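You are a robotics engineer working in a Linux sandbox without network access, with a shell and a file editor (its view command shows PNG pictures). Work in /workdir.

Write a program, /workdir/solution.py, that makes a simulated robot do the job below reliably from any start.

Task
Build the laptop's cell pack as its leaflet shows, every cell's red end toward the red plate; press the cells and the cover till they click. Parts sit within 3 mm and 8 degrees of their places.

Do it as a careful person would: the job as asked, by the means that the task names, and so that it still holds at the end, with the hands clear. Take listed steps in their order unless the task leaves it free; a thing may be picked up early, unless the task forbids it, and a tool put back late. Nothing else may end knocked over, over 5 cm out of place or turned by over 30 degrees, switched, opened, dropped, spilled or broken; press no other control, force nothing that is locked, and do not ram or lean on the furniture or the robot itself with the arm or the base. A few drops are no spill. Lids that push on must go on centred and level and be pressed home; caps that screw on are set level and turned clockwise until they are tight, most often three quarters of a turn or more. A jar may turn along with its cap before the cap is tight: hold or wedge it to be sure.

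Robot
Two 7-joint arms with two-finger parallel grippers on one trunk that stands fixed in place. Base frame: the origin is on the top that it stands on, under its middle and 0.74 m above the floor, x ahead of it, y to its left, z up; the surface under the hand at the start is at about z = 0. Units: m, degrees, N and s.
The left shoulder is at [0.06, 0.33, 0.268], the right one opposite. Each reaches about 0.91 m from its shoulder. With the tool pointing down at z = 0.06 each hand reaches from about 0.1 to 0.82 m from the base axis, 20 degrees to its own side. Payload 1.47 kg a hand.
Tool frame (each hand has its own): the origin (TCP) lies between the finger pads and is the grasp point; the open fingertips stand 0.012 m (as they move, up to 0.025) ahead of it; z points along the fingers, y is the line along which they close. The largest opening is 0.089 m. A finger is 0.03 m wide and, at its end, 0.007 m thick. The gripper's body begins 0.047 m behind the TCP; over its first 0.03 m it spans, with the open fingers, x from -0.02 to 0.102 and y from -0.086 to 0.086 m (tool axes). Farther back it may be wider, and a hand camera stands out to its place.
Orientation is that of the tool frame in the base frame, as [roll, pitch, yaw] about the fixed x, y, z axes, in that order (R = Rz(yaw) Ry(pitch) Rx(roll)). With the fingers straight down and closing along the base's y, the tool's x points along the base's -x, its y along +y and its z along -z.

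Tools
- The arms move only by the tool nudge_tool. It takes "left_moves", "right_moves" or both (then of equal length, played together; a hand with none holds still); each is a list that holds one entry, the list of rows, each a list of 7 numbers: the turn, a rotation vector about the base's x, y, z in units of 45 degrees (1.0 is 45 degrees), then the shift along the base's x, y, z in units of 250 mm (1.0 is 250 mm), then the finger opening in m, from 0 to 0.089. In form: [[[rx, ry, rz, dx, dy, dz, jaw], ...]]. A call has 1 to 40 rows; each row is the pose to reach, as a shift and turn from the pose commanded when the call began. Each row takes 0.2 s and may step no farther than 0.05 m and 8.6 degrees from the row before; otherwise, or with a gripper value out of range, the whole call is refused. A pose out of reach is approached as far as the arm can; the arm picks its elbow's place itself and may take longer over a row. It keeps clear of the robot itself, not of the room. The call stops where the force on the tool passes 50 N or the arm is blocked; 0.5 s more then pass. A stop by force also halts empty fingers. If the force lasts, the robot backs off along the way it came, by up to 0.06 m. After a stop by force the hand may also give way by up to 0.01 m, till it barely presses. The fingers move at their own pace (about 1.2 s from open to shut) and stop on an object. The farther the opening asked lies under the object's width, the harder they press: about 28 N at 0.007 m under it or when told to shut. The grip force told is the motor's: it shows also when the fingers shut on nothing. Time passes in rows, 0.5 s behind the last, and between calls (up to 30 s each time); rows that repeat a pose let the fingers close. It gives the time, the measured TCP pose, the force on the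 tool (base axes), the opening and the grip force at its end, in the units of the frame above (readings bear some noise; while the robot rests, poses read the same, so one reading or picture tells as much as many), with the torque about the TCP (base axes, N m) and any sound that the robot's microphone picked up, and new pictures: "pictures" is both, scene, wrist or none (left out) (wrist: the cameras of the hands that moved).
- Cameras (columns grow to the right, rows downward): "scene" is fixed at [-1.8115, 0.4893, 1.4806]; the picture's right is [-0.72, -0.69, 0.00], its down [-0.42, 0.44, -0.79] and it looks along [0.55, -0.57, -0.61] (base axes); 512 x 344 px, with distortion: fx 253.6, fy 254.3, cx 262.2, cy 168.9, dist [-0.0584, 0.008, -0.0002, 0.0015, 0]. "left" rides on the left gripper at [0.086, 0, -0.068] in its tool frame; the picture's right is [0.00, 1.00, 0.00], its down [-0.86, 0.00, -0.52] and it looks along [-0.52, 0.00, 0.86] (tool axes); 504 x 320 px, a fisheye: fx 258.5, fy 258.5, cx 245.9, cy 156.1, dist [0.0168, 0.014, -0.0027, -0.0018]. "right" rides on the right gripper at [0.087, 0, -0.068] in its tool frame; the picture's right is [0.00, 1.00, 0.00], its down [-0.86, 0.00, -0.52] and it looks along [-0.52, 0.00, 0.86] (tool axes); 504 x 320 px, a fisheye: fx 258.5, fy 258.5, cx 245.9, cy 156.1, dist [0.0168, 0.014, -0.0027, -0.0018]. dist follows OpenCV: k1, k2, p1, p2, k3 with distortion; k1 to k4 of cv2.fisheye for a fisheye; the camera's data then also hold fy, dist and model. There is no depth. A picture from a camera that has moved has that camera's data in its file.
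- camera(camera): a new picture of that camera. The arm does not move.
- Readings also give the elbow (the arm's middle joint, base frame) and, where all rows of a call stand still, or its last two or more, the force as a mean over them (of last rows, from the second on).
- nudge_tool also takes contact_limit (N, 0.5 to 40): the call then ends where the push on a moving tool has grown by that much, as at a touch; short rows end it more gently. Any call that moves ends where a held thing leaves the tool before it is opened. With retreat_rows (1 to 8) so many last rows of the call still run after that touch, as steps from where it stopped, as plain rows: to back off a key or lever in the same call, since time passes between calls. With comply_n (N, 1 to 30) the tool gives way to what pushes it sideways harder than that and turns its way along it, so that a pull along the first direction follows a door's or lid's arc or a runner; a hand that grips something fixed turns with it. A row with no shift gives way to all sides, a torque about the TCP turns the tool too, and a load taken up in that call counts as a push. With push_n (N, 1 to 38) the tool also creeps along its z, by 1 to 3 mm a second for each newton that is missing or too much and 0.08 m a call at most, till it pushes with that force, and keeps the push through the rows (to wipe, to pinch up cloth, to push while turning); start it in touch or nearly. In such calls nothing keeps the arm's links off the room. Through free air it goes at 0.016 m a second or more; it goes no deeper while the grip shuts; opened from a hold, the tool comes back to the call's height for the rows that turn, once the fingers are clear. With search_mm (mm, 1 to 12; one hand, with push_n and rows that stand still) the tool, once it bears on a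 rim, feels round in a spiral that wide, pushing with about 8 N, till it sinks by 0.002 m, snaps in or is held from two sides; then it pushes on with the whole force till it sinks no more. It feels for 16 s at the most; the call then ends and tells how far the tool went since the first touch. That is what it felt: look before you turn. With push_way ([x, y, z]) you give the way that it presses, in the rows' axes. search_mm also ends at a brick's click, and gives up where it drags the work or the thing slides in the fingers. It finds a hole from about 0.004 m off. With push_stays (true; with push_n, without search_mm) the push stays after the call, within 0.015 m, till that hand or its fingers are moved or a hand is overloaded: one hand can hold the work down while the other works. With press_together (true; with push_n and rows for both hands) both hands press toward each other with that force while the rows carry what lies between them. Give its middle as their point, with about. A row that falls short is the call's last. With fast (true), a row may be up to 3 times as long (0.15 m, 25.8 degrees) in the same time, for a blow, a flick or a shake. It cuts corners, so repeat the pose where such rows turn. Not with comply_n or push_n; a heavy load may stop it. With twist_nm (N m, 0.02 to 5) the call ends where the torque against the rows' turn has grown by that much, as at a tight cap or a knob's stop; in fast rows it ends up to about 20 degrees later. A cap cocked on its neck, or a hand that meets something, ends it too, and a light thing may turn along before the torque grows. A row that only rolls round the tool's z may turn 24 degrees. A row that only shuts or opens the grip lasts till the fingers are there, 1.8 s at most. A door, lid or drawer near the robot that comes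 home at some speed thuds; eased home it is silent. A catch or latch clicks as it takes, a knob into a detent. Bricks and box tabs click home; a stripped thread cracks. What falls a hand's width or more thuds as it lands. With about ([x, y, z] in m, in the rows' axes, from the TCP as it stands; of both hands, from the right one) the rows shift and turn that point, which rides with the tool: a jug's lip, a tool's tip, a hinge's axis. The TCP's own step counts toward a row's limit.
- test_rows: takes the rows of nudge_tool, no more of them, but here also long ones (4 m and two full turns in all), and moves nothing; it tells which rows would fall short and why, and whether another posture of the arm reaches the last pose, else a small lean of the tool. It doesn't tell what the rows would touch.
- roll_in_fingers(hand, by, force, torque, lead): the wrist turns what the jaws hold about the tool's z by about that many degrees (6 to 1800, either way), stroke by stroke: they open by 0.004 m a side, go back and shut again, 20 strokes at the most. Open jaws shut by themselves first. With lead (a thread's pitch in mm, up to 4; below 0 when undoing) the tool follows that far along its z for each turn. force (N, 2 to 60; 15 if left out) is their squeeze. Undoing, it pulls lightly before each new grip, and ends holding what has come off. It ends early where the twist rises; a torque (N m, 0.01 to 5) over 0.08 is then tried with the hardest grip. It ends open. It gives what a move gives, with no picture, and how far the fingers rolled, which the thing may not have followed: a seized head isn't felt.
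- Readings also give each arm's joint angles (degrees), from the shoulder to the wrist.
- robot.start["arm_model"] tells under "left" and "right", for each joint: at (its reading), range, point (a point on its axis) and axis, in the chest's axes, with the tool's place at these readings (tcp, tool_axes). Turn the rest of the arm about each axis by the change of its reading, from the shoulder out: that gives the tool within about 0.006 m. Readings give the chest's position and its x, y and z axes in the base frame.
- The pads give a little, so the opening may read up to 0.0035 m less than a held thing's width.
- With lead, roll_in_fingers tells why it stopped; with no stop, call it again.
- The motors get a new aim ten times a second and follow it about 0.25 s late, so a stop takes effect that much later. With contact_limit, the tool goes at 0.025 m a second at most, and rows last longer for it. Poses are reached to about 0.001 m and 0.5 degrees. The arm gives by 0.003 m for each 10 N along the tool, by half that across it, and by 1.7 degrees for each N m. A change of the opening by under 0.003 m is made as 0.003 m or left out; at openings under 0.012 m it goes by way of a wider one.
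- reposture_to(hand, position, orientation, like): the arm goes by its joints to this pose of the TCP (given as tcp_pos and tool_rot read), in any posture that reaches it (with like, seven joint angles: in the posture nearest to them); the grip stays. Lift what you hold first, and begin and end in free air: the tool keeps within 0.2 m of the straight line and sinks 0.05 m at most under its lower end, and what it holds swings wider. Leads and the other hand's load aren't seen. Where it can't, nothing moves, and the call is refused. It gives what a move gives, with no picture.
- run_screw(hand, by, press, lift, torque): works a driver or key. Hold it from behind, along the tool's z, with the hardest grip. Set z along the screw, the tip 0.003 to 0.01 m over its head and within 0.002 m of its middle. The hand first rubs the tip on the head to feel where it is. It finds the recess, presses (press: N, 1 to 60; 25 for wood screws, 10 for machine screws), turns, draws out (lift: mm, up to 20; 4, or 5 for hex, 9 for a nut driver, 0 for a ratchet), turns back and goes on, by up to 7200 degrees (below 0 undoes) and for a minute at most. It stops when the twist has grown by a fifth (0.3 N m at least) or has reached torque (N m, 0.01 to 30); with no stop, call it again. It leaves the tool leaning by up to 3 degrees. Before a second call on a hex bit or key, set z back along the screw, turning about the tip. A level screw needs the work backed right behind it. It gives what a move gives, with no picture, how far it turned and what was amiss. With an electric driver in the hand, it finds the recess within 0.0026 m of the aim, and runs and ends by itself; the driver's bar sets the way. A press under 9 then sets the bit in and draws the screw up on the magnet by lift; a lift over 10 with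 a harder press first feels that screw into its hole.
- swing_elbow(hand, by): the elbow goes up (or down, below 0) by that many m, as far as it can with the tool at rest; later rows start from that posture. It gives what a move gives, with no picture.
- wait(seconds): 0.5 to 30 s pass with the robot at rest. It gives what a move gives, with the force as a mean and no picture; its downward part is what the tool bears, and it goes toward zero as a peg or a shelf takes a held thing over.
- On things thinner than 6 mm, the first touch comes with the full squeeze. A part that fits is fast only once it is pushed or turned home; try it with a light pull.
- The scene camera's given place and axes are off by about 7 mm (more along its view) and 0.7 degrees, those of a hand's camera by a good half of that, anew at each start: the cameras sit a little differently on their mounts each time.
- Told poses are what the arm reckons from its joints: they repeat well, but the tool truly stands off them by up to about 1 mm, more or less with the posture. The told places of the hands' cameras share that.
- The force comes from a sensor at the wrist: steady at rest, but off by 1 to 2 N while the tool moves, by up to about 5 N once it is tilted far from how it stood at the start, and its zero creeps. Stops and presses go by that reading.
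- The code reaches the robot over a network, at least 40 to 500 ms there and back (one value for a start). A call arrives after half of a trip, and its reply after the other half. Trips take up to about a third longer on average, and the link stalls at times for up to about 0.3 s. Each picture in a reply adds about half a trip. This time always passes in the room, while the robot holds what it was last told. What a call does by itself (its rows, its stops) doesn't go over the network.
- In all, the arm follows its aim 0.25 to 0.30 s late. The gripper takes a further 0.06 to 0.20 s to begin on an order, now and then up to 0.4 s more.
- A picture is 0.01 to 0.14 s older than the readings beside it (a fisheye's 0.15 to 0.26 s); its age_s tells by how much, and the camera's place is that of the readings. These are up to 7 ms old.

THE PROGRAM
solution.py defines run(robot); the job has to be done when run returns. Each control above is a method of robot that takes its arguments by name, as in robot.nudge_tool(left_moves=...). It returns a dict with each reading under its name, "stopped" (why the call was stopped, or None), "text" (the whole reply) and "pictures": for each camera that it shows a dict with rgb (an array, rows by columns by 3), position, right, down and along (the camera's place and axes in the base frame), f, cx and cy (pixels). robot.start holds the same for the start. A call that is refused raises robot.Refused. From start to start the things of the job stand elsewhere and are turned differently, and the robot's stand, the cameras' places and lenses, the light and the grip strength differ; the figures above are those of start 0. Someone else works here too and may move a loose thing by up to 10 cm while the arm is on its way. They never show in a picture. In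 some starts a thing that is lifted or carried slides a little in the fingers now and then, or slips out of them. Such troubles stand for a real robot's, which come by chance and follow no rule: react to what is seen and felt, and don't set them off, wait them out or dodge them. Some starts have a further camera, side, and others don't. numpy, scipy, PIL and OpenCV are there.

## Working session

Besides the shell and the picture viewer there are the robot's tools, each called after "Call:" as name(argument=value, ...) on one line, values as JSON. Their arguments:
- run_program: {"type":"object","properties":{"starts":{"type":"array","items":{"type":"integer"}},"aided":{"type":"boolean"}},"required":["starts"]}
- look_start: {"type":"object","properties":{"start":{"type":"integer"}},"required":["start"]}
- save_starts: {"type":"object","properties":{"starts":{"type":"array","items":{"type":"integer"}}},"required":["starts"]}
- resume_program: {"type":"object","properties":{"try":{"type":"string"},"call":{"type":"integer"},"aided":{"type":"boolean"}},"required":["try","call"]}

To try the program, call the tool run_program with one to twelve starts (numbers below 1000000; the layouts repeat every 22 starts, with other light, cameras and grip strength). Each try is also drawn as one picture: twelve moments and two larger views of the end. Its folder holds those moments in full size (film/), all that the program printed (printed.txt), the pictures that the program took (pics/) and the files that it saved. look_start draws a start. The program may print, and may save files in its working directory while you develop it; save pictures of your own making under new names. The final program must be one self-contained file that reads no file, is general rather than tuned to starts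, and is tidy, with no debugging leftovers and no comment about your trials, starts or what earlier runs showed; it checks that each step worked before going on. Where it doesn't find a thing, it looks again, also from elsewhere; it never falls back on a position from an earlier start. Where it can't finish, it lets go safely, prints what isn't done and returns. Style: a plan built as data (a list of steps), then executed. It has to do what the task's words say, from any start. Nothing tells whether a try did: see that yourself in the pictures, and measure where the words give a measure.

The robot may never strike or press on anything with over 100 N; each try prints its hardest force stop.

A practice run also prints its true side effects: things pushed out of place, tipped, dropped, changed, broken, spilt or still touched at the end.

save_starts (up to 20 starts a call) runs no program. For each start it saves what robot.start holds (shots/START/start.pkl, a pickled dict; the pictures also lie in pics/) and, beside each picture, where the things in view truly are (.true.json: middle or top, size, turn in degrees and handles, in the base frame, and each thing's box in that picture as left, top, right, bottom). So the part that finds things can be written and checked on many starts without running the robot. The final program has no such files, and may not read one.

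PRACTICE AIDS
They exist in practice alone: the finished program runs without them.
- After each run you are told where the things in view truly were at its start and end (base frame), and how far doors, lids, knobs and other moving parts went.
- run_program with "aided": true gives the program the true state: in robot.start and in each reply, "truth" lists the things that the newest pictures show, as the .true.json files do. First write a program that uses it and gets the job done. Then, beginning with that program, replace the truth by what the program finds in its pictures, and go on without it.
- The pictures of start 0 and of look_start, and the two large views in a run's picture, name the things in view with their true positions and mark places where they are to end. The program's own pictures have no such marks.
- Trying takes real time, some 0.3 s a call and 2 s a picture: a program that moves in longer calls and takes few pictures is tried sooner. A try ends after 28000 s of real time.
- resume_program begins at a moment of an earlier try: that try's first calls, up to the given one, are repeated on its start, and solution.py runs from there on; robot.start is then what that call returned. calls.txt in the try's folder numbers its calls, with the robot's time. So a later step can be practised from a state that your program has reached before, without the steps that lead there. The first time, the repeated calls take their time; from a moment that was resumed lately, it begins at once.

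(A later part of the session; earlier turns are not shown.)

```bash
cd /workdir && cat src/h_bench.py src/i_job.py
```

```text
# ---------------------------------------------------------------- keeping track of the things

# Where the hands look from: side, x, y and yaw. The later ones are for things that the first do not show.
LOOKOUTS = [('left', 0.3, 0.3, 0), ('left', 0.3, 0.3, 180), ('left', 0.3, 0.55, 180), ('left', 0.3, 0.55, 0),
            ('right', 0.3, -0.25, 0), ('right', 0.3, -0.25, 180), ('right', 0.3, 0.02, 180), ('right', 0.3, 0.02, 0)]
FURTHER_LOOKOUTS = [('right', 0.48, 0.0, 180), ('right', 0.48, -0.3, 180), ('left', 0.48, 0.3, 180),
                    ('right', 0.25, -0.5, 180), ('right', 0.3, -0.5, 0), ('left', 0.3, 0.75, 180),
                    ('left', 0.3, 0.75, 0), ('left', 0.48, 0.55, 180), ('left', 0.2, 0.15, 120),
                    ('right', 0.2, -0.15, 240), ('left', 0.2, 0.52, 270), ('right', 0.2, -0.52, 90)]
LOOKOUT_HEIGHT = 0.34
COUNTS = {SHELL: 1, COVER: 1, PLATE_RACK: 1, BOARD_RACK: 1, CELL: 6}
SLOTS = [pose(x * MM, 0, 13.8 * MM, 90) for x in (-60, -20, 20, 60)]
DIRECTED = (SHELL, COVER, CELL)
BARCODE = box(range(-38, 25), (1.5, 3, 4.5), [10])
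CONNECTOR = box((33, 36, 39, 42), [-2.5], (1, 3, 5))
HALF_TURN = pose(yaw=180)
FLAT, FREE = (10, 10, 0, 0, 0, 10), (10, 10, 5, 0, 10, 10)


def levelled(place, height):
    return pose(*place[:2, 3], height, heading(place))


def turned_like(place, other):
    """The place, or the same turned end for end if that is more like the other."""
    return place if place[:3, 0] @ other[:3, 0] >= 0 else place @ HALF_TURN


class Bench:
    """What lies where."""

    def __init__(self, body):
        self.body, self.parts, self.overview = body, [], []
        self.shell_shape = Shape(*SHELL.shape.solids, *mark_solids())

    def every(self, kind):
        return [part for part in self.parts if part.kind is kind]

    def loose(self, kind):
        return [part for part in self.every(kind) if part.base is not self.shell]

    @property
    def shell(self):
        return next(iter(self.every(SHELL)), None)

    def shape(self, kind):
        return self.shell_shape if kind is SHELL else kind.shape

    def seat(self, part, seat):
        part.base, part.local = self.shell, seat
        self.shell_shape = Shape(*self.shell_shape.solids, *(solid.moved(seat) for solid in part.kind.shape.solids))

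    # -- reading pictures

    def measure(self, kind, views, guess, covers=(), reaches=(8, 4, 2, 2)):
        """Fits a thing that lies on the table. A cell may also lie higher, on something."""
        shape = self.shape(kind)
        flat = fit(views, shape, levelled(guess, kind.height), FLAT, reaches, covers)
        if kind is COVER and views[-1].lightness(carried(flat.place, BARCODE)) > views[-1].lightness(
                carried(flat.place @ HALF_TURN, BARCODE)):
            flat.place = flat.place @ HALF_TURN
        if kind is not CELL:
            return flat
        free = fit(views, shape, (flat.place if flat.match > 0.6 else guess), FREE, reaches, covers)
        lies_flat = abs(free.place[2, 3] - kind.height) < 1.8 * MM and abs(free.place[2, 0]) < 0.05
        return flat if lies_flat or flat.match > free.match else free

    def sightings(self, kind, view, covers=()):
        """Fits of all things of a kind that a picture shows, with how sure each is."""
        found = []
        for score, guess in spot([view], kind, 0.25 if kind is CELL else 0.45):
            if kind is CELL and self.shell and self.shell.gaps(guess[:3, 3] * [1, 1, 0.5]) < 0:
                continue
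            guesses = (guess, guess @ HALF_TURN) if kind in (SHELL, CELL) else (guess,)
            best = max((self.measure(kind, [view], each, covers) for each in guesses), key=lambda each: each.match)
            if best.match > 0.5:
                found.append((score * best.match, best))
        return found

    def register(self, kind, views):
        """Adds the things of a kind that are missing, as far as these pictures show them."""
        found = [(sure / (1 + distance(each.place, view.camera) ** 2 * 5), each.place)
                 for view in views for sure, each in self.sightings(kind, view)]
        for _, place in sorted(found, key=lambda each: -each[0]):
            taken = any(other.gaps(place[:3, 3]) < 5 * MM for other in self.every(kind))
            if not taken and len(self.every(kind)) < COUNTS[kind]:
                self.parts.append(Part(kind, place))

    def track(self, part, views, covers=()):
        """Updates a thing's place from close pictures; tells whether they show it."""
        if part.base:
            return self.track(part.base, views, covers) and self.track_on_base(part, views, covers)
        found = self.measure(part.kind, views, part.place, covers)
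        if found.match < 0.62:
            others = [other for other in self.every(part.kind) if other is not part]
            fits = [each for _, each in self.sightings(part.kind, views[-1], covers)
                    if distance(each.place, part.place) < 0.15
                    and all(other.gaps(each.place[:3, 3]) > 0 for other in others)]
            found = max([found] + fits, key=lambda each: each.match)
        if found.match < 0.5:
            return False
        part.place = found.place if part.kind in DIRECTED else turned_like(found.place, part.place)
        return True

    def track_on_base(self, part, views, covers):
        found = fit(views, part.kind.shape, part.place, (3, 2, 0.2, 0, 0, 3), (4, 2, 2), covers)
        if found.match < 0.45:
            return False
        part.place = found.place
        return True

    # -- going to look

    def look_from(self, arm, tool):
        visit = arm.visit(tool, 0.0, arm.gap, arm.load)
        if visit:
            try:
                arm.go_above(visit)
                return arm.look()
            except Trouble:
                pass
        return None

    def look_out(self, side, x, y, yaw):
        arm = next(arm for arm in self.body.arms if arm.side == side)
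        return self.look_from(arm, pose(x, y, LOOKOUT_HEIGHT, yaw) @ DOWN)

    def look_at(self, place, height, yaws, arms=None):
        """A picture from above a place, with the hand that gets there most easily."""
        tools = [pose(*place[:2, 3], height, heading(place) + yaw) @ pose(shift) @ DOWN
                 for yaw in yaws for shift in (0.0, -0.05)]
        visits = [arm.visit(tool, 0.0, arm.gap, arm.load) for arm in arms or self.body.arms for tool in tools]
        for visit in sorted(filter(None, visits), key=lambda visit: visit.cost)[:3]:
            view = self.look_from(visit.arm, visit.tool)
            if view:
                return view
        return None

    def search(self, kind, near=None):
        """Looks round for missing things of a kind, first where one was last."""
        lookouts = LOOKOUTS + FURTHER_LOOKOUTS
        if near is not None:
            view = self.look_at(near, 0.24, (0, 90, 180, 270))
            self.register(kind, [view] if view else [])
            lookouts = sorted(lookouts, key=lambda lookout: np.hypot(*(near[:2, 3] - lookout[1:3])))
        for lookout in lookouts:
            if len(self.every(kind)) == COUNTS[kind]:
                return
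            view = self.look_out(*lookout)
            self.register(kind, [view] if view else [])

    def recover(self, part):
        """Finds a thing again that is not where it was."""
        lost = part.base or part
        self.parts.remove(lost)
        known = list(self.parts)
        self.search(lost.kind, lost.place)
        found = [each for each in self.parts if each not in known]
        if found:
            lost.place = found[0].place if lost.kind in DIRECTED else turned_like(found[0].place, lost.place)
            self.parts.remove(found[0])
        if found or lost.kind is not CELL:
            self.parts.append(lost)

    def calibrate(self, arm):
        """Finds how the hand's camera sits on its mount, on a thing that it can easily look at from all round."""
        def effort(part):
            visits = [arm.visit(pose(*part.place[:2, 3], 0.1, heading(part.place) + yaw) @ DOWN)
                      for yaw in (0, 90, 180, 270)]
            return sum(min(visit.cost, 6) if visit else 6 for visit in visits) - 4 * (part.kind is SHELL)

        targets = sorted((part for part in self.parts if part.kind is not CELL), key=effort)
        return any(self.calibrate_on(arm, part) for part in targets[:1] + targets)

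    def calibrate_on(self, arm, part):
        shape, views, places = self.shape(part.kind), [], []
        for height, yaw in ((0.2, 90), (0.1, 90), (0.1, 180), (0.1, 270), (0.1, 0)):
            view = self.look_at(part.place, height, (yaw, yaw + 35, yaw - 35)[:3 if views else 1], [arm])
            if view and not views:
                self.track(part, [view])
            found = view and fit([view], shape, part.place, (10, 10, 4, 1, 1, 5), (16, 8, 4, 2, 2))
            if found and found.match > 0.5:
                views.append(view)
                places.append(found.place)
                part.place = levelled(found.place, part.kind.height)
        if len(views) < 4:
            return False
        mount, place, match = adjust_mount(views, shape, places, part.place)
        if match < 0.5:
            return False
        arm.mount[:], part.place = mount, place
        return True

    def survey(self):
        room, start = self.body.room, self.body.reply['pictures']
        self.overview = [arm.view(start[arm.side]) for arm in self.body.arms if arm.side in start]
        for lookout in LOOKOUTS:
            room.find_walls(self.overview)
            self.overview += filter(None, [self.look_out(*lookout)])
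        room.find_stands(self.overview)
        for view in self.overview:
            view.covers += [(STAND.shape, place) for place in room.stands]
        for kind in (SHELL, COVER, PLATE_RACK, BOARD_RACK):
            self.register(kind, self.overview)
        self.search(SHELL)
        if not self.shell:
            raise Trouble('the shell was not found')
        for arm in self.body.arms:
            self.calibrate(arm)
        self.register(CELL, self.overview)

    def find(self, kind):
        """The loose things of a kind; if none is known, they are looked for."""
        if not self.loose(kind):
            if kind in COUNTS:
                self.search(kind)
            elif kind is BOARD:
                self.find_board(self.find(BOARD_RACK)[0])
            else:
                self.find_plates(self.find(PLATE_RACK)[0])
        if not self.loose(kind):
            raise Trouble(f'no {kind.name} was found')
        return self.loose(kind)

    def close_view(self, part, yaws, height=0.12):
        view = self.look_at(part.place, height, yaws)
        if not view:
            raise Trouble(f'no hand can look at the {part.kind.name}')
        if not self.track(part, [view]):
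            self.recover(part)
            raise Trouble(f'the {part.kind.name} is not where it was')
        return view

    def find_plates(self, rack):
        """Tells the plates in the rack by the colour of their upper edges."""
        view = self.close_view(rack, (90, 270))
        self.parts = [part for part in self.parts if part.base is not rack]
        edge, slots = box(range(-20, 21, 5), [0], (6.5, 8)), {}
        for slot in SLOTS:
            shares = {paint: np.nan_to_num(view.share(colour, carried(rack.place @ slot, edge)))
                      for paint, colour in (('red', 'red'), ('black', 'dark'), ('white', 'white'))}
            shares['black'] -= shares['red']
            paint = max(shares, key=shares.get)
            if shares[paint] > 0.35:
                slots[paint] = slot[0, 3]
                self.parts.append(Part(PLATES[paint], slot, rack))
        if slots.get('red', 0) > slots.get('black', 0):
            for part in (part for part in self.parts if part.base is rack):
                part.local = part.local @ HALF_TURN

    def find_board(self, rack):
        """The board's white connector marks its leading end, on the face with the chips."""
        plain = None
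        for yaws in ((90, 270), (90,), (270,)):
            view = self.close_view(rack, yaws, 0.08)
            slot = pose(z=14 * MM)
            if carried(inverse(rack.place), view.camera[:3, 3])[1] > 0:
                slot = slot @ HALF_TURN
            board = Part(BOARD, slot, rack)
            if self.track_on_base(board, [view], ()):
                ends = [view.lightness(carried(board.place, CONNECTOR * [way, 1, 1])) for way in (1, -1)]
                if ends[0] > 1.45 * ends[1]:
                    return self.parts.append(board)
                plain = Part(BOARD, board.local @ HALF_TURN, rack)
        self.parts += filter(None, [plain])

    def free_places(self, kind):
        """Places on the bare table with room for a thing and the fingers."""
        points, maps, _ = overhead(self.overview, 0.0)
        bare = np.uint8(maps['table'] > 0.7)
        for part in self.parts:
            bare[part.gaps(points + [0, 0, part.place[2, 3] + MM]) < 0] = 0
        room = cv2.distanceTransform(bare, cv2.DIST_L2, 5) * PITCH
        return points[::7, ::7][room[::7, ::7] > kind.size[0] * MM / 2 + 0.015]


# ---------------------------------------------------------------- the job

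@dataclass
class Handling:
    """How a kind of part is held and put in; in mm and degrees."""
    openings: tuple   # of the fingers as they come down
    squeeze: float    # the opening asked to hold it
    release: float    # the opening that lets it go
    bite: float       # how far the fingertips reach below its middle
    offsets: tuple    # where along its length it may be held
    leans: tuple      # how the hand may lean along it and across it
    drop: float       # how far above its seat it is let go


UPRIGHT = ((0, 0),)
CELL_LEANS = tuple(product((0, 20, -20, 40, -40), (0, 20, -20)))
HANDLING = {**{kind: Handling((18,), 0, 13, -2.7, (0,), UPRIGHT, 0) for kind in PLATES.values()},
            BOARD: Handling((20,), 0, 13, -3.5, (0,), UPRIGHT, 0),
            CELL: Handling((36, 27), 8, 23, 4, (0, -10, 10, -20, 20), CELL_LEANS, 14),
            COVER: Handling((76, 68), 45, 68, 2.8, (0, -15, 15), ((0, 0), (20, 0), (-20, 0)), 0)}
RISE = 0.07
PRESS_LIMIT = 46.0
TRIES = 5


@dataclass(eq=False)
class Step:
    """A part, its seat in the shell's frame, and whether it is pressed till it clicks."""
    name: str
    kind: Kind
    seat: np.ndarray
    clicks: bool = False


def seat(x, y, z, yaw=0):
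    return pose(x * MM, y * MM, z * MM, yaw)


# The shell's x runs toward the red plate, its y toward the guard board; a cell's x runs toward its red end.
PLAN = [Step('red plate', PLATES['red'], seat(103.5, -2, 11.3, 90)),
        Step('black plate', PLATES['black'], seat(-103.5, -2, 11.3, 90)),
        Step('first white plate', PLATES['white'], seat(34.5, -2, 11.3, 90)),
        Step('second white plate', PLATES['white'], seat(-34.5, -2, 11.3, 90)),
        Step('guard board', BOARD, seat(0, 23.4, 11.5)),
        *(Step(f'cell {1 + k}', CELL, seat(x, y, 11.6), clicks=True)
          for k, (y, x) in enumerate(product((9.1, -13.1), (69, 0, -69)))),
        Step('cover', COVER, seat(0, 0, 15.5), clicks=True)]


@dataclass
class Grasp:
    """A way to take a part: the tool's pose in the part's frame, and the fingers' opening."""
    part: Part
    tool: np.ndarray
    opening: float
    cost: float

    def visit(self, arm):
        return arm.visit(self.part.place @ self.tool, RISE, self.opening)


def gripped(hold):
    """A part's pose in the tool's frame once the fingers have shut on it and squared it."""
    along, across = unit(hold[:3, 0] * [1, 0, 1]), np.array([0, np.sign(hold[1, 1]), 0])
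    squared = np.eye(4)
    squared[:3] = np.column_stack([along, across, np.cross(along, across), hold[:3, 3] * [1, 0, 1]])
    return squared


def finger_points(opening, tip):
    """Points on the ends of both fingers, in the tool's frame."""
    return np.vstack([box(range(-15, 16, 5), way * (opening / 2 + np.array([0, thick / 2, thick])), [tip / MM - back])
                      for way in (1, -1) for thick, back in ((7, 0), (12, 14))])


class Job:
    def __init__(self, robot):
        self.body = Body(robot)
        self.bench = Bench(self.body)
        self.placed = {}

    @property
    def carrier(self):
        return next((arm for arm in self.body.arms if arm.held), None)

    # -- choosing

    def grasps(self, part):
        handling = HANDLING[part.kind]
        others = [other for other in self.bench.parts if other not in (part, part.base)
                  and other.kind not in (PLATE_RACK, BOARD_RACK) and distance(other.place, part.place) < 0.2]
        tip = fingertip(part.kind.size[1] * MM)
        for flip, offset, lean in product((0, 180), handling.offsets, handling.leans):
            choices = []
            for k, opening in enumerate(handling.openings):
                fingers = finger_points(opening, tip)
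                tool = pose(offset * MM, 0, 0, flip, *lean) @ pose(z=tip - handling.bite * MM) @ DOWN
                sunk = max(1.5 * MM - part.kind.height - carried(tool, fingers)[:, 2].min(), 0)
                tool = tool @ pose(z=sunk / tool[2, 2])
                room = min((other.gaps(carried(part.place @ tool, fingers)).min() for other in others), default=1.0)
                cost = (0.5 * k + 8 * ramp(room, 4 * MM, -4 * MM) ** 2 + abs(offset) / 12 + np.abs(lean).sum() / 10
                        + sunk / MM / 2 + sum(4 * np.allclose(tool, failed, atol=2 * MM) for failed in part.failures))
                choices.append(Grasp(part, tool, opening * MM, cost + len(part.failures)))
            yield min(choices, key=lambda grasp: grasp.cost)

    def visit_holding(self, arm, kind, hold, place, start=None):
        return arm.visit(place @ inverse(hold), RISE, HANDLING[kind].release * MM, kind.balls(hold), start)

    def way_in(self, step, arm, hold, start=None):
        """The visit that takes a held part to its seat, and its pose there: some parts fit either way round."""
        if hold[2, 2] > -0.9:
            return None, None
        for seating in [step.seat] + ([] if step.kind in (CELL, BOARD) else [step.seat @ HALF_TURN]):
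            place = raised(self.bench.shell.place @ seating, HANDLING[step.kind].drop * MM)
            put = self.visit_holding(arm, step.kind, hold, place, start)
            if put:
                put.cost += 0 if seating is step.seat else 8
                return put, seating
        return None, None

    def choose(self, step, parts, direct):
        """The best grasp and its visits. A direct one lets the same hand put the part in."""
        best, least = None, np.inf
        grasps = sorted((grasp for part in parts for grasp in self.grasps(part)), key=lambda grasp: grasp.cost)
        for grasp, arm in product(grasps, self.body.arms):
            visits = [grasp.visit(arm) if grasp.cost < least - 0.5 else None]
            if direct and visits[0] and grasp.cost + visits[0].cost < least:
                visits.append(self.way_in(step, arm, gripped(inverse(grasp.tool)), visits[0].way[-1])[0])
            if all(visits) and grasp.cost + sum(visit.cost for visit in visits) < least:
                best, least = (grasp, *visits), grasp.cost + sum(visit.cost for visit in visits)
        return best, least

    def stopover(self, step, arm):
        """A visit that lays the held part on the bare table, from where a hand can take it to its seat."""
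        kind, shell = step.kind, self.bench.shell.place
        points = self.bench.free_places(kind)
        handy = np.array([0.33, 0.5 * (shell[1, 3] + shoulder(arm.side)[1] / 3), 0])
        for point in points[np.argsort(np.linalg.norm(points - handy, axis=1))][:90:3]:
            for turn in (0, 180, 90, 270):
                place = pose(*point[:2], kind.height, heading(shell) + turn)
                put = self.visit_holding(arm, kind, arm.hold, place)
                if put and put.cost < 5 and self.choose(step, [Part(kind, place)], True)[1] < 8:
                    return put
        raise Trouble(f'there is no place to put the {kind.name} down')

    # -- handling

    def take(self, grasp, visit, *later):
        arm, part, handling = visit.arm, grasp.part, HANDLING[grasp.part.kind]
        arm.go_above(visit, *later)
        arm.grip(grasp.opening)
        views = [arm.look()]
        for height in (0.032, 0.032, None):
            before = part.place
            if not self.bench.track(part, views[-2:]) and not self.bench.track(part, views[-1:]):
                self.bench.recover(part)
                raise Trouble(f'the {part.kind.name} is not where it was')
            tool = part.place @ grasp.tool
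            shift, turn = difference(visit.tool, tool)
            if np.linalg.norm(shift) > 0.012 or np.linalg.norm(turn) > 0.25:
                raise Trouble(f'the {part.kind.name} has moved')
            if height is None or len(views) > 1 and distance(before, part.place) < 2 * MM:
                break
            part.failures.append(grasp.tool)
            views.append(arm.look(raised(tool, height)))
            part.failures.pop()
        part.failures.append(grasp.tool)
        arm.move(raised(tool, 0.02))
        if arm.feel(tool, 4.0, 3 * MM) and arm.tool[2, 3] - tool[2, 3] > 2.5 * MM:
            raise Trouble(f'the fingers met something beside the {part.kind.name}')
        arm.grip(handling.squeeze * MM)
        if not arm.grips(part.kind):
            arm.grip(grasp.opening)
            raise Trouble(f'the {part.kind.name} is not between the fingers')
        arm.held, arm.hold = part, gripped(inverse(arm.tool) @ part.place)
        part.failures.clear()
        arm.move(raised(arm.aim, 0.015), 5 * MM)
        arm.move(raised(tool, RISE))

    def check_grip(self, arm):
        if not arm.grips(arm.held.kind):
            raise Trouble(f'the {arm.held.kind.name} has slipped out')

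    def measure_hold(self, arm, view):
        """Sees how the part lies in the fingers."""
        kind, guess = arm.held.kind, arm.tool @ arm.hold
        bare = copy(view)
        bare.load = []
        found = fit([bare], kind.shape, guess, (3, 1, 1, 0, 2, 1), (6, 3, 2, 2))
        if found.match > 0.6 and kind in (CELL, COVER):
            arm.hold = gripped(inverse(arm.tool) @ found.place)
        return found

    def sight_shell(self, arm, views):
        shell = self.bench.shell
        if not self.bench.track(shell, views):
            self.bench.recover(shell)
            raise Trouble('the shell is not where it was')

    def insert(self, arm, visit, seating):
        """Carries the held part to its seat and lets it go there."""
        kind, shell = arm.held.kind, self.bench.shell
        handling = HANDLING[kind]
        if kind is COVER:
            views = [self.bench.look_from(arm, raised(visit.hover, 0.01) @ pose(y=way * 0.11)) for way in (1, -1)]
            if any(views):
                self.sight_shell(arm, list(filter(None, views)))
        arm.go_above(visit)
        view = arm.look()
        for _ in range(3):
            self.check_grip(arm)
            self.measure_hold(arm, view)
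            before = shell.place
            if kind is not COVER:
                self.sight_shell(arm, [view])
            tool = raised(shell.place @ seating, handling.drop * MM) @ inverse(arm.hold)
            if distance(tool, visit.tool) > 0.015:
                raise Trouble('the shell has moved')
            if arm.tool[2, 3] < tool[2, 3] + 0.04 and distance(before, shell.place) < 2 * MM:
                break
            view = arm.look(raised(tool, 0.035))
        clear = (22.5 + kind.size[2] / 2) * MM - (tool @ arm.hold)[2, 3]
        for x, y in ((0, 0), (1, 0), (-1, 0), (0, 1), (0, -1), (2, 0), (-2, 0)):
            target = tool @ pose(x * MM, y * MM)
            arm.move(raised(target, clear), 0.015, 1)
            arm.feel(raised(target, 0.0 if handling.drop else -2 * MM))
            self.check_grip(arm)
            if arm.tool[2, 3] - target[2, 3] < 2 * MM:
                break
            arm.move(raised(arm.aim, clear + target[2, 3] - arm.tool[2, 3]))
        else:
            raise Trouble(f'the {kind.name} does not go in')
        self.let_go(arm)

    def let_go(self, arm):
        part = arm.held
        part.base = None
        part.place, arm.held = arm.tool @ arm.hold, None
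        arm.grip(HANDLING[part.kind].release * MM)

    def lay_down(self, arm, visit):
        arm.go_above(visit)
        arm.move(raised(visit.tool, 0.025))
        arm.feel(raised(visit.tool, -2 * MM), stride=3 * MM)
        self.let_go(arm)
        arm.move(visit.hover)

    def check_seated(self, arm, part, seating):
        view = arm.look(raised(arm.aim, 0.035))
        shell = self.bench.shell
        if part.kind is COVER:
            found = fit([view], COVER.shape, shell.place @ seating, (5, 5, 2, 0, 2, 3))
        else:
            self.bench.track(shell, [view], [(part.kind.shape, shell.place @ seating)])
            found = fit([view], part.kind.shape, shell.place @ seating, (2, 2, 2, 0, 5, 3), (4, 2, 2),
                        [(SHELL.shape, shell.place)])
        return found

    def reach_over(self, part, height):
        """Brings shut fingers straight above a part's middle, unless some are there; gives the arm and the touch."""
        touches = [raised(part.place, height + fingertip(0.0)) @ pose(yaw=yaw) @ DOWN for yaw in (0, 180)]
        for arm, tool in product(self.body.arms, touches):
            shift, turn = difference(arm.tool, tool)
            if np.linalg.norm(shift[:2]) < 0.03 and np.linalg.norm(turn) < 0.1:
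                arm.grip(0.0)
                return arm, tool
        visits = [arm.visit(tool, RISE, 0.0) for arm, tool in product(self.body.arms, touches)]
        if not any(visits):
            raise Trouble(f'no hand can press the {part.kind.name}')
        visit = min(filter(None, visits), key=lambda visit: visit.cost)
        visit.arm.go_above(visit)
        visit.arm.grip(0.0)
        return visit.arm, visit.tool

    def press(self, part):
        """Presses straight down on a part, harder and harder, till it clicks."""
        clicks = self.body.clicks
        arm, tool = self.reach_over(part, part.kind.size[2] * MM / 2)
        arm.move(raised(tool, 6 * MM), rests=2)
        idle = arm.reading('force')[2]
        if not arm.feel(raised(tool, -4 * MM)):
            raise Trouble('there is nothing to press')
        for _ in range(16):
            if self.body.clicks > clicks or arm.push(1.2 * MM) - idle > PRESS_LIMIT:
                break
        arm.move(raised(tool, 0.01), 5 * MM)
        arm.move(raised(tool, 0.06))
        if self.body.clicks == clicks:
            raise Trouble('there was no click')

    # -- the steps

    def advance(self, step):
        """Takes a step further from where it stands; tells whether it is done."""
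        if step not in self.placed:
            if not self.carrier:
                parts = self.bench.find(step.kind)
                way = self.choose(step, parts, True)[0] or self.choose(step, parts, False)[0]
                if not way:
                    raise Trouble(f'no hand reaches the {step.kind.name}')
                self.take(*way)
            arm, part = self.carrier, self.carrier.held
            put, seating = self.way_in(step, arm, arm.hold)
            if not put:
                self.lay_down(arm, self.stopover(step, arm))
                return False
            self.insert(arm, put, seating)
            self.check_seated(arm, part, seating)
            self.bench.seat(part, seating)
            self.placed[step] = part
            if not step.clicks:
                arm.move(raised(arm.aim, 0.035))
        if step.clicks:
            self.press(self.placed[step])
        return True

    def back_off(self):
        """Gets the hands up after some trouble, and looks for what has slipped out of them."""
        for arm in self.body.arms:
            if arm.held:
                arm.grip(arm.jaw)
            lost = arm.held if arm.held and not arm.grips(arm.held.kind) else None
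            if lost:
                self.let_go(arm)
            if arm.tool[2, 3] < 0.09:
                arm.move(raised(arm.aim, 0.1 - arm.tool[2, 3]))
            if lost:
                self.bench.recover(lost)

    def carry_out(self, step):
        troubled = False
        for _ in range(TRIES):
            try:
                if troubled:
                    self.back_off()
                if self.advance(step):
                    return True
            except Trouble as trouble:
                print(f'{step.name}: {trouble}')
                troubled = True
        return False


def run(robot):
    job = Job(robot)
    job.bench.survey()
    for step in PLAN:
        if not job.carry_out(step):
            print('not done:', step.name)
            return
    print('done')
```

```bash
cd /workdir && cat dev/hook.py dev/main.py tools/feas.py tools/vis.py
```

```text
# ================================================================ development hook
import pickle, time, traceback, builtins
np.set_printoptions(precision=2, suppress=True, linewidth=200)
_log = open('log.txt', 'w'); SHOTS = []; TAG = ['']; T0 = time.process_time(); TRUTH = {}
def note(*a): builtins.print(*a, file=_log, flush=True)
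def ps(m): return '(%.1f %.1f %.1f|%.1f)' % (*m[:3, 3] * 1e3, heading(m))
def things(r):
    t = r.get('truth')
    return (t['things'] if isinstance(t, dict) else t) or []
class Spy:
    def __init__(s, robot): s.r = robot; s.start = robot.start; s.Refused = robot.Refused; s.n = 0; s.last = robot.start
    def __getattr__(s, name):
        def call(**k):
            s.n += 1
            try: r = getattr(s.r, name)(**k)
            except s.Refused as e:
                note(f'#{s.n} {name} REFUSED', e, np.round(k['like']) if 'like' in k else ''); raise
            if name == 'test_rows':
                note(f'#{s.n} test', r['text'][:300]); return r
            s.last = r
            h = k.get('hand') or ('left' if 'left_moves' in k else 'right')
            x = ''
            if name == 'reposture_to': x = 'J%s off %.0f' % (np.round(r[h + '_joint angles']).astype(int), abs(np.array(k['like']) - r[h + '_joint angles']).max())
            elif name == 'nudge_tool':
                w = np.array(k[h + '_moves'][0]); x = 'd%s r%.1f n%d%s%s' % (w[-1, 3:6] * 250, np.linalg.norm(w[-1, :3]) * 45, len(w), ' lim%g' % k['contact_limit'] if 'contact_limit' in k else '', ' PIC%d' % len(SHOTS) if 'pictures' in k else '')
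            note(f"  #{s.n} t{r['time_s']:.0f} {name[:3]} {h[0]} {x} -> {np.array(r[h + '_tcp_pos']) * 1e3} g{r[h + '_finger_gap'] * 1e3:.1f} F{np.array(r[h + '_force'])}", r.get('heard') or '', 'STOP ' + r['stopped'][:150] if r['stopped'] else '')
            if r['stopped'] and 'as much as was asked' not in r['stopped']: note('!! STOP', s.n, r['stopped'][:200])
            return r
        return call
_view = Arm.view
def view_(self, picture):
    v = _view(self, picture); v.n = len(SHOTS); v.truth = things(self.body.reply)
    SHOTS.append(dict(pic={**picture, 'rgb': cv2.imencode('.png', picture['rgb'])[1]}, tool=self.tool, mount=self.mount.copy(), gap=self.gap, hand=self.side, tag=TAG[0], truth=v.truth,
                      held=self.held and self.held.kind.name, hold=self.hold, call=self.body.robot.n, joints=[a.joints for a in self.body.arms]))
    return v
Arm.view = view_
def guarded(main):
    def run(robot):
        try: main(Spy(robot))
        except Exception:
            note(traceback.format_exc()); print('CRASH', traceback.format_exc()[-600:])
        finally:
            note('cpu %.0f' % (time.process_time() - T0)); pickle.dump(SHOTS, open('shots.pkl', 'wb'))
    return run
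NAMES = {'shell': 'shell', 'cover': 'cover', 'cell': 'lithium', 'plate rack': 'plate rack', 'board rack': 'board rack', 'guard board': 'guard', 'red plate': 'red con', 'black plate': 'black con', 'white plate': 'white con'}
def versus(kind, place, view):
    ts = [t for t in getattr(view, 'truth', []) if NAMES.get(kind.name, '?') in t['name'] and 'centre' in t]
    if not ts: return ''
    t = min(ts, key=lambda t: np.linalg.norm(place[:3, 3] - t['centre']))
    d = place[:3, :3].T @ (place[:3, 3] - t['centre']) * 1e3
    a = (heading(place) - t['yaw'] - (90 if 'plate' in kind.name and 'rack' not in kind.name else 0) + 180) % 360 - 180
    return 'ERR[%.1f %.1f %.1f|%.1f] tilt%s' % (*d[:2], 0 if 'rack' in kind.name or kind is SHELL else d[2], a, t['tilt'])
def spy(cls, name, after=None, before=None):
    f = getattr(cls, name)
    def g(self, *a, **k):
        if before: before(self, *a, **k)
        try: r = f(self, *a, **k)
        except Trouble as e:
            if not hasattr(e, 'seen'): note('!! TROUBLE in', name, ':', e); e.seen = 1
            raise
        if after: after(r, self, *a, **k)
        return r
    setattr(cls, name, g)
LAST = []
_fit = fit
def fit(views, shape, guess, slack, reaches=(8, 4, 2, 2), covers=()):
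    r = _fit(views, shape, guess, slack, reaches, covers); LAST.append(r); return r
def fits():
    s = ' '.join('%.2f/%d' % (r.match, r.count) for r in LAST[-6:]); LAST.clear(); return s
def tag(t): TAG[0] = t
spy(Bench, 'track', lambda r, s, p, v, *a: note('   track', p.kind.name, r, ps(p.place), 'p%.1f' % -np.degrees(p.place[2, 0]), versus(p.kind, p.place, v[-1]), fits()))
spy(Bench, 'register', lambda r, s, k, v: note('   register', k.name, [ps(p.place) for p in s.every(k)], fits() and ''))
spy(Bench, 'calibrate_on', lambda r, s, a, p: note('   calibrated', a.side, p.kind.name, r, (inverse(CAMERA_MOUNT) @ a.mount)[:3, 3] * 1e3, np.degrees(difference(CAMERA_MOUNT, a.mount)[1]), ps(p.place), fits()), lambda s, a, p: tag('cal'))
spy(Room, 'find_stands', lambda r, s, v: note('   room', s.walls, [ps(p) for p in s.stands]))
spy(Job, 'advance', None, lambda s, st: (note('== STEP', st.name, 'cpu %.0f' % (time.process_time() - T0)), tag(st.name)))
spy(Job, 'take', None, lambda s, g, v, *l: note(' take', g.part.kind.name, ps(g.part.place), v.arm.side, 'grasp', ps(g.tool), 'lean %.0f %.0f' % tuple(np.degrees(g.tool[2, :2])), 'open %.0f' % (g.opening * 1e3), 'cost %.1f %.1f' % (g.cost, v.cost), ['%.1f' % x.cost for x in l]))
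def rel(a, b): d = inverse(a) @ b; return '[%.1f %.1f %.1f|p%.1f y%.1f]' % (*d[:3, 3] * 1e3, -np.degrees(d[2, 0]), heading(d))
OLD = [0]
spy(Job, 'measure_hold', lambda r, s, a, v: note('   hold', a.held.kind.name, rel(OLD[0], r.place), fits(), 'book', versus(a.held.kind, a.tool @ a.hold, v)), lambda s, a, v: OLD.__setitem__(0, a.tool @ a.hold))
spy(Job, 'check_seated', lambda r, s, a, p, seat: note('   seated', rel(s.bench.shell.place @ seat, r.place), fits(), versus(p.kind, s.bench.shell.place @ seat, type('V', (), dict(truth=SHOTS[-1]['truth'])))))
for n in ('insert', 'press', 'lay_down'): spy(Job, n, None, lambda s, *a, n=n: note(' ' + n))
for n in ('find_plates', 'find_board'): spy(Bench, n, lambda r, s, rack: note('   racked', [(p.kind.name, ps(p.local)) for p in s.parts if p.base is rack]))
for n in ('recover', 'search'): spy(Bench, n, None, lambda s, *a, n=n: note(' ' + n))
for n in ('travel', 'park', 'move'): spy(Arm, n)
run = guarded(run)
import sys; sys.path.insert(0,'/workdir/tools')
from vis import *
import lib
class Fake:
    class Refused(Exception): pass
    def __init__(s,S): s.start=pickle.load(open(f'/workdir/shots/{S}/start.pkl','rb'))
def world(S):
    T=pickle.load(open(f'/workdir/tmp/truth{S}.pkl','rb')); T=T['things'] if isinstance(T,dict) else T
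    job=Job(Fake(S)); b=job.bench; room=job.body.room; room.stands=[]; room.walls=np.array([.77,.58])
    for t in T:
        n=t['name']
        if 'centre' not in t: continue
        m=tpose(t)
        if 'shell' in n: b.parts.append(Part(SHELL,levelled(m,0)))
        elif 'cover' in n: b.parts.append(Part(COVER,m))
        elif 'lithium' in n: b.parts.append(Part(CELL,m))
        elif 'guard' in n: b.parts.append(Part(BOARD,m))
        elif 'contact' in n: b.parts.append(Part(PLATES[n.split()[0]],m@pose(yaw=90)))
        elif 'leaflet' in n or 'chart' in n: room.stands.append(levelled(m,0)@pose(y=-.0965))
    room.walls[1]=max(.58,max(p.place[1,3] for p in b.parts)+.15)
    return job,T
if __name__=='__main__':
  for S in map(int,sys.argv[1:]) if sys.argv[1:] else range(22):
    job,T=world(S); b=job.bench; out=[]; t0=time.time()
    if not b.shell: print(S,'no shell'); continue
    for step in PLAN:
        parts=b.loose(step.kind)
        if not parts: out.append('-'); continue
        way,c=job.choose(step,parts,True); tag=''
        if not way: way,c=job.choose(step,parts,False); tag='*'
        if not way: out.append('NONE'); continue
        g=way[0]; lean=np.degrees(g.tool[2,:2])
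        out.append('%s%s%.1f%s'%(tag,way[1].arm.side[0],c,'' if abs(lean).max()<1 else '<%.0f,%.0f>'%tuple(lean)))
        b.seat(g.part,step.seat)
    print(S,ps(b.shell.place),'cover %.0f'%((heading(b.every(COVER)[0].place)*0)) if 0 else '',' '.join(out),'%.0fs'%(time.time()-t0),flush=True)
import sys; sys.path.insert(0,'/workdir/dev')
from lib import *
import pickle,glob,time
np.set_printoptions(precision=2,suppress=True,linewidth=170)
def tool_of(p,r):
    m=np.eye(4); m[:3,:3]=Rotation.from_euler('xyz',r,degrees=True).as_matrix(); m[:3,3]=p; return m
def he_mount(x):
    m=CAMERA_MOUNT@small_move([0,0,0,*x[3:6]]); m[:3,3]+=np.array(x[:3])*MM; return m
def ps(m): return '(%.1f %.1f %.1f|%.1f)' % (*m[:3, 3] * 1e3, heading(m))
def shots(r): return pickle.load(open(glob.glob(f'/workdir/runs/*{r}/shots.pkl')[-1] if '_' in r else r,'rb'))
def vw(s,mount=None):
    pic={**s['pic'],'rgb':cv2.imdecode(s['pic']['rgb'],1)}
    v=View(pic,s['tool'],s['mount'] if mount is None else mount,[(hand_shape(s['gap']),s['tool'])]); v.s=s; return v
def tpose(t): return pose(*t['centre'],yaw=t['yaw'])
def img(view,k=1,g=.7):
    return cv2.resize((255*np.clip(view.rgb[...,::-1]/255,0,1)**g).astype(np.uint8),None,fx=k,fy=k,interpolation=cv2.INTER_CUBIC if k>=1 else cv2.INTER_AREA)
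def draw(view,items,k=2,crop=None,g=.7,rot=True):
    im=img(view,k,g); allp=[]
    for shape,place,covers in items:
        e=find_edges(view,shape,place,2,covers); px=view.pixels(carried(place,e.points)); m=e.misses(place); allp.append(px)
        for p,c,d in zip(px,e.clear,m):
            cv2.circle(im,tuple(int(round(v*16)) for v in (p+.5)*k-.5),14,(0,255,255) if c and abs(d)<1 else (255,0,255),-1,cv2.LINE_AA,4)
    if crop:
        p=np.vstack(allp); c=(p.min(0)+p.max(0))/2*k if len(p) else np.zeros(2)
        im=cv2.getRectSubPix(im,crop,(float(round(c[0])),float(round(c[1]))))
    return im[::-1,::-1].copy() if rot else im
def grid(ims,cols,f='/workdir/tmp/m.png'):
    h=max(i.shape[0] for i in ims); w=max(i.shape[1] for i in ims); M=np.zeros((-(-len(ims)//cols)*h,cols*w,3),np.uint8)
    for k,i in enumerate(ims): M[k//cols*h:k//cols*h+i.shape[0],k%cols*w:k%cols*w+i.shape[1]]=i
    cv2.imwrite(f,M)
def label(im,t):
    im=np.ascontiguousarray(im); cv2.putText(im,t,(3,14),0,.45,(0,0,0),3); cv2.putText(im,t,(3,14),0,.45,(255,255,255),1); return im
```

```bash
cd /workdir && ls runs/021_start3 runs/021_start3/* | head -40; grep -n "TROUBLE\|STOP \|REFUSED" runs/021_start7/log.txt | grep -v "as much as was asked" | cut -c1-220 | head -30; cat tools/r1.py; cat dev/exp8.py
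```

```text
runs/021_start3/calls.txt
runs/021_start3/film.png
runs/021_start3/log.txt
runs/021_start3/printed.txt
runs/021_start3/shots.pkl
runs/021_start3/solution.py

runs/021_start3:
calls.txt
film
film.png
log.txt
pics
printed.txt
shots.pkl
solution.py

runs/021_start3/film:
00_0s.png
01_26s.png
02_76s.png
03_107s.png
04_158s.png
05_201s.png
06_281s.png
07_350s.png
08_480s.png
09_595s.png
10_772s.png
11_831s.png

runs/021_start3/pics:
000_left.json
000_left.png
000_right.json
000_right.png
000_scene.json
000_scene.png
002_left.json
002_left.png
294:!! TROUBLE in travel : the left arm finds no free way
336:!! TROUBLE in travel : the left arm finds no free way
339:!! TROUBLE in travel : the left arm finds no free way
342:!! TROUBLE in travel : the left arm finds no free way
345:!! TROUBLE in travel : the left arm finds no free way
348:!! TROUBLE in travel : the left arm finds no free way
import sys; sys.path.insert(0,'/workdir/tools')
from vis import *
D=pickle.load(open(glob.glob('/workdir/runs/*/lim.pkl')[-1],'rb'))
print(D[0][6][:900]); print(D[0][7][-500:])
for name,ang,yaw,q,qo,tool,t,txt in D:
    mid,rad=arm_balls('left',q,.036)
    g=dict(mast=post_gaps(mid,rad,MAST[0]),foot=post_gaps(mid,rad,MAST[1]),ocol=post_gaps(mid,rad,column('right')),own=np.r_[np.ones(7),post_gaps(mid[7:],rad[7:],column('left'))],
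       self=np.r_[np.ones(12),ball_gaps(mid[12:],rad[12:],mid[:7],rad[:7])],other=ball_gaps(mid,rad,*arm_balls('right',qo)))
    print(name,ang,yaw,(tool[:3,3]*1e3).round().astype(int),np.degrees(q).round().astype(int),' '.join('%s %.0f(b%d)'%(k,v.min()*1e3,v.argmin()) for k,v in g.items() if v.min()<.04))

def main(robot):
    job = Job(robot); body = job.body; arm = body.arms[0]
    body.room.walls = np.array([.77, .58]); body.room.stands = [pose(.534, .054, 0, -102)]
    arm.grip(0.036)
    data = []
    cases = [('mast', (0, 0), 20, .2), ('mast', (0, 0), -25, .2), ('mast', (0, 0), 75, .16), ('own', (.06, .33), -40, .3), ('own', (.06, .33), -80, .3), ('other', (.06, -.33), 60, .22), ('other', (.06, -.33), 20, .22)]
    for name, c, ang, r in cases:
        for yaw in range(0, 360, 45):
            a = pose(*c, .065, ang)
            v = arm.visit(a @ pose(r, yaw=yaw) @ DOWN, 0.04, 0.036)
            if not v or v.way[0][5] < 0.2: continue
            try:
                arm.go_above(v); arm.move(v.tool)
            except Trouble: continue
            rows = arm.rows(a @ pose(0.05, yaw=yaw) @ DOWN, 0.01)
            t = robot.test_rows(**rows)
            body.call('nudge_tool', **rows); arm.settle(arm.tool)
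            data.append((name, ang, yaw, arm.joints, arm.other.joints, arm.tool, t['text'], body.reply['text']))
            try: arm.move(v.tool); arm.move(v.hover)
            except Trouble: pass
    pickle.dump(data, open('lim.pkl', 'wb'))
run = guarded(main)
```

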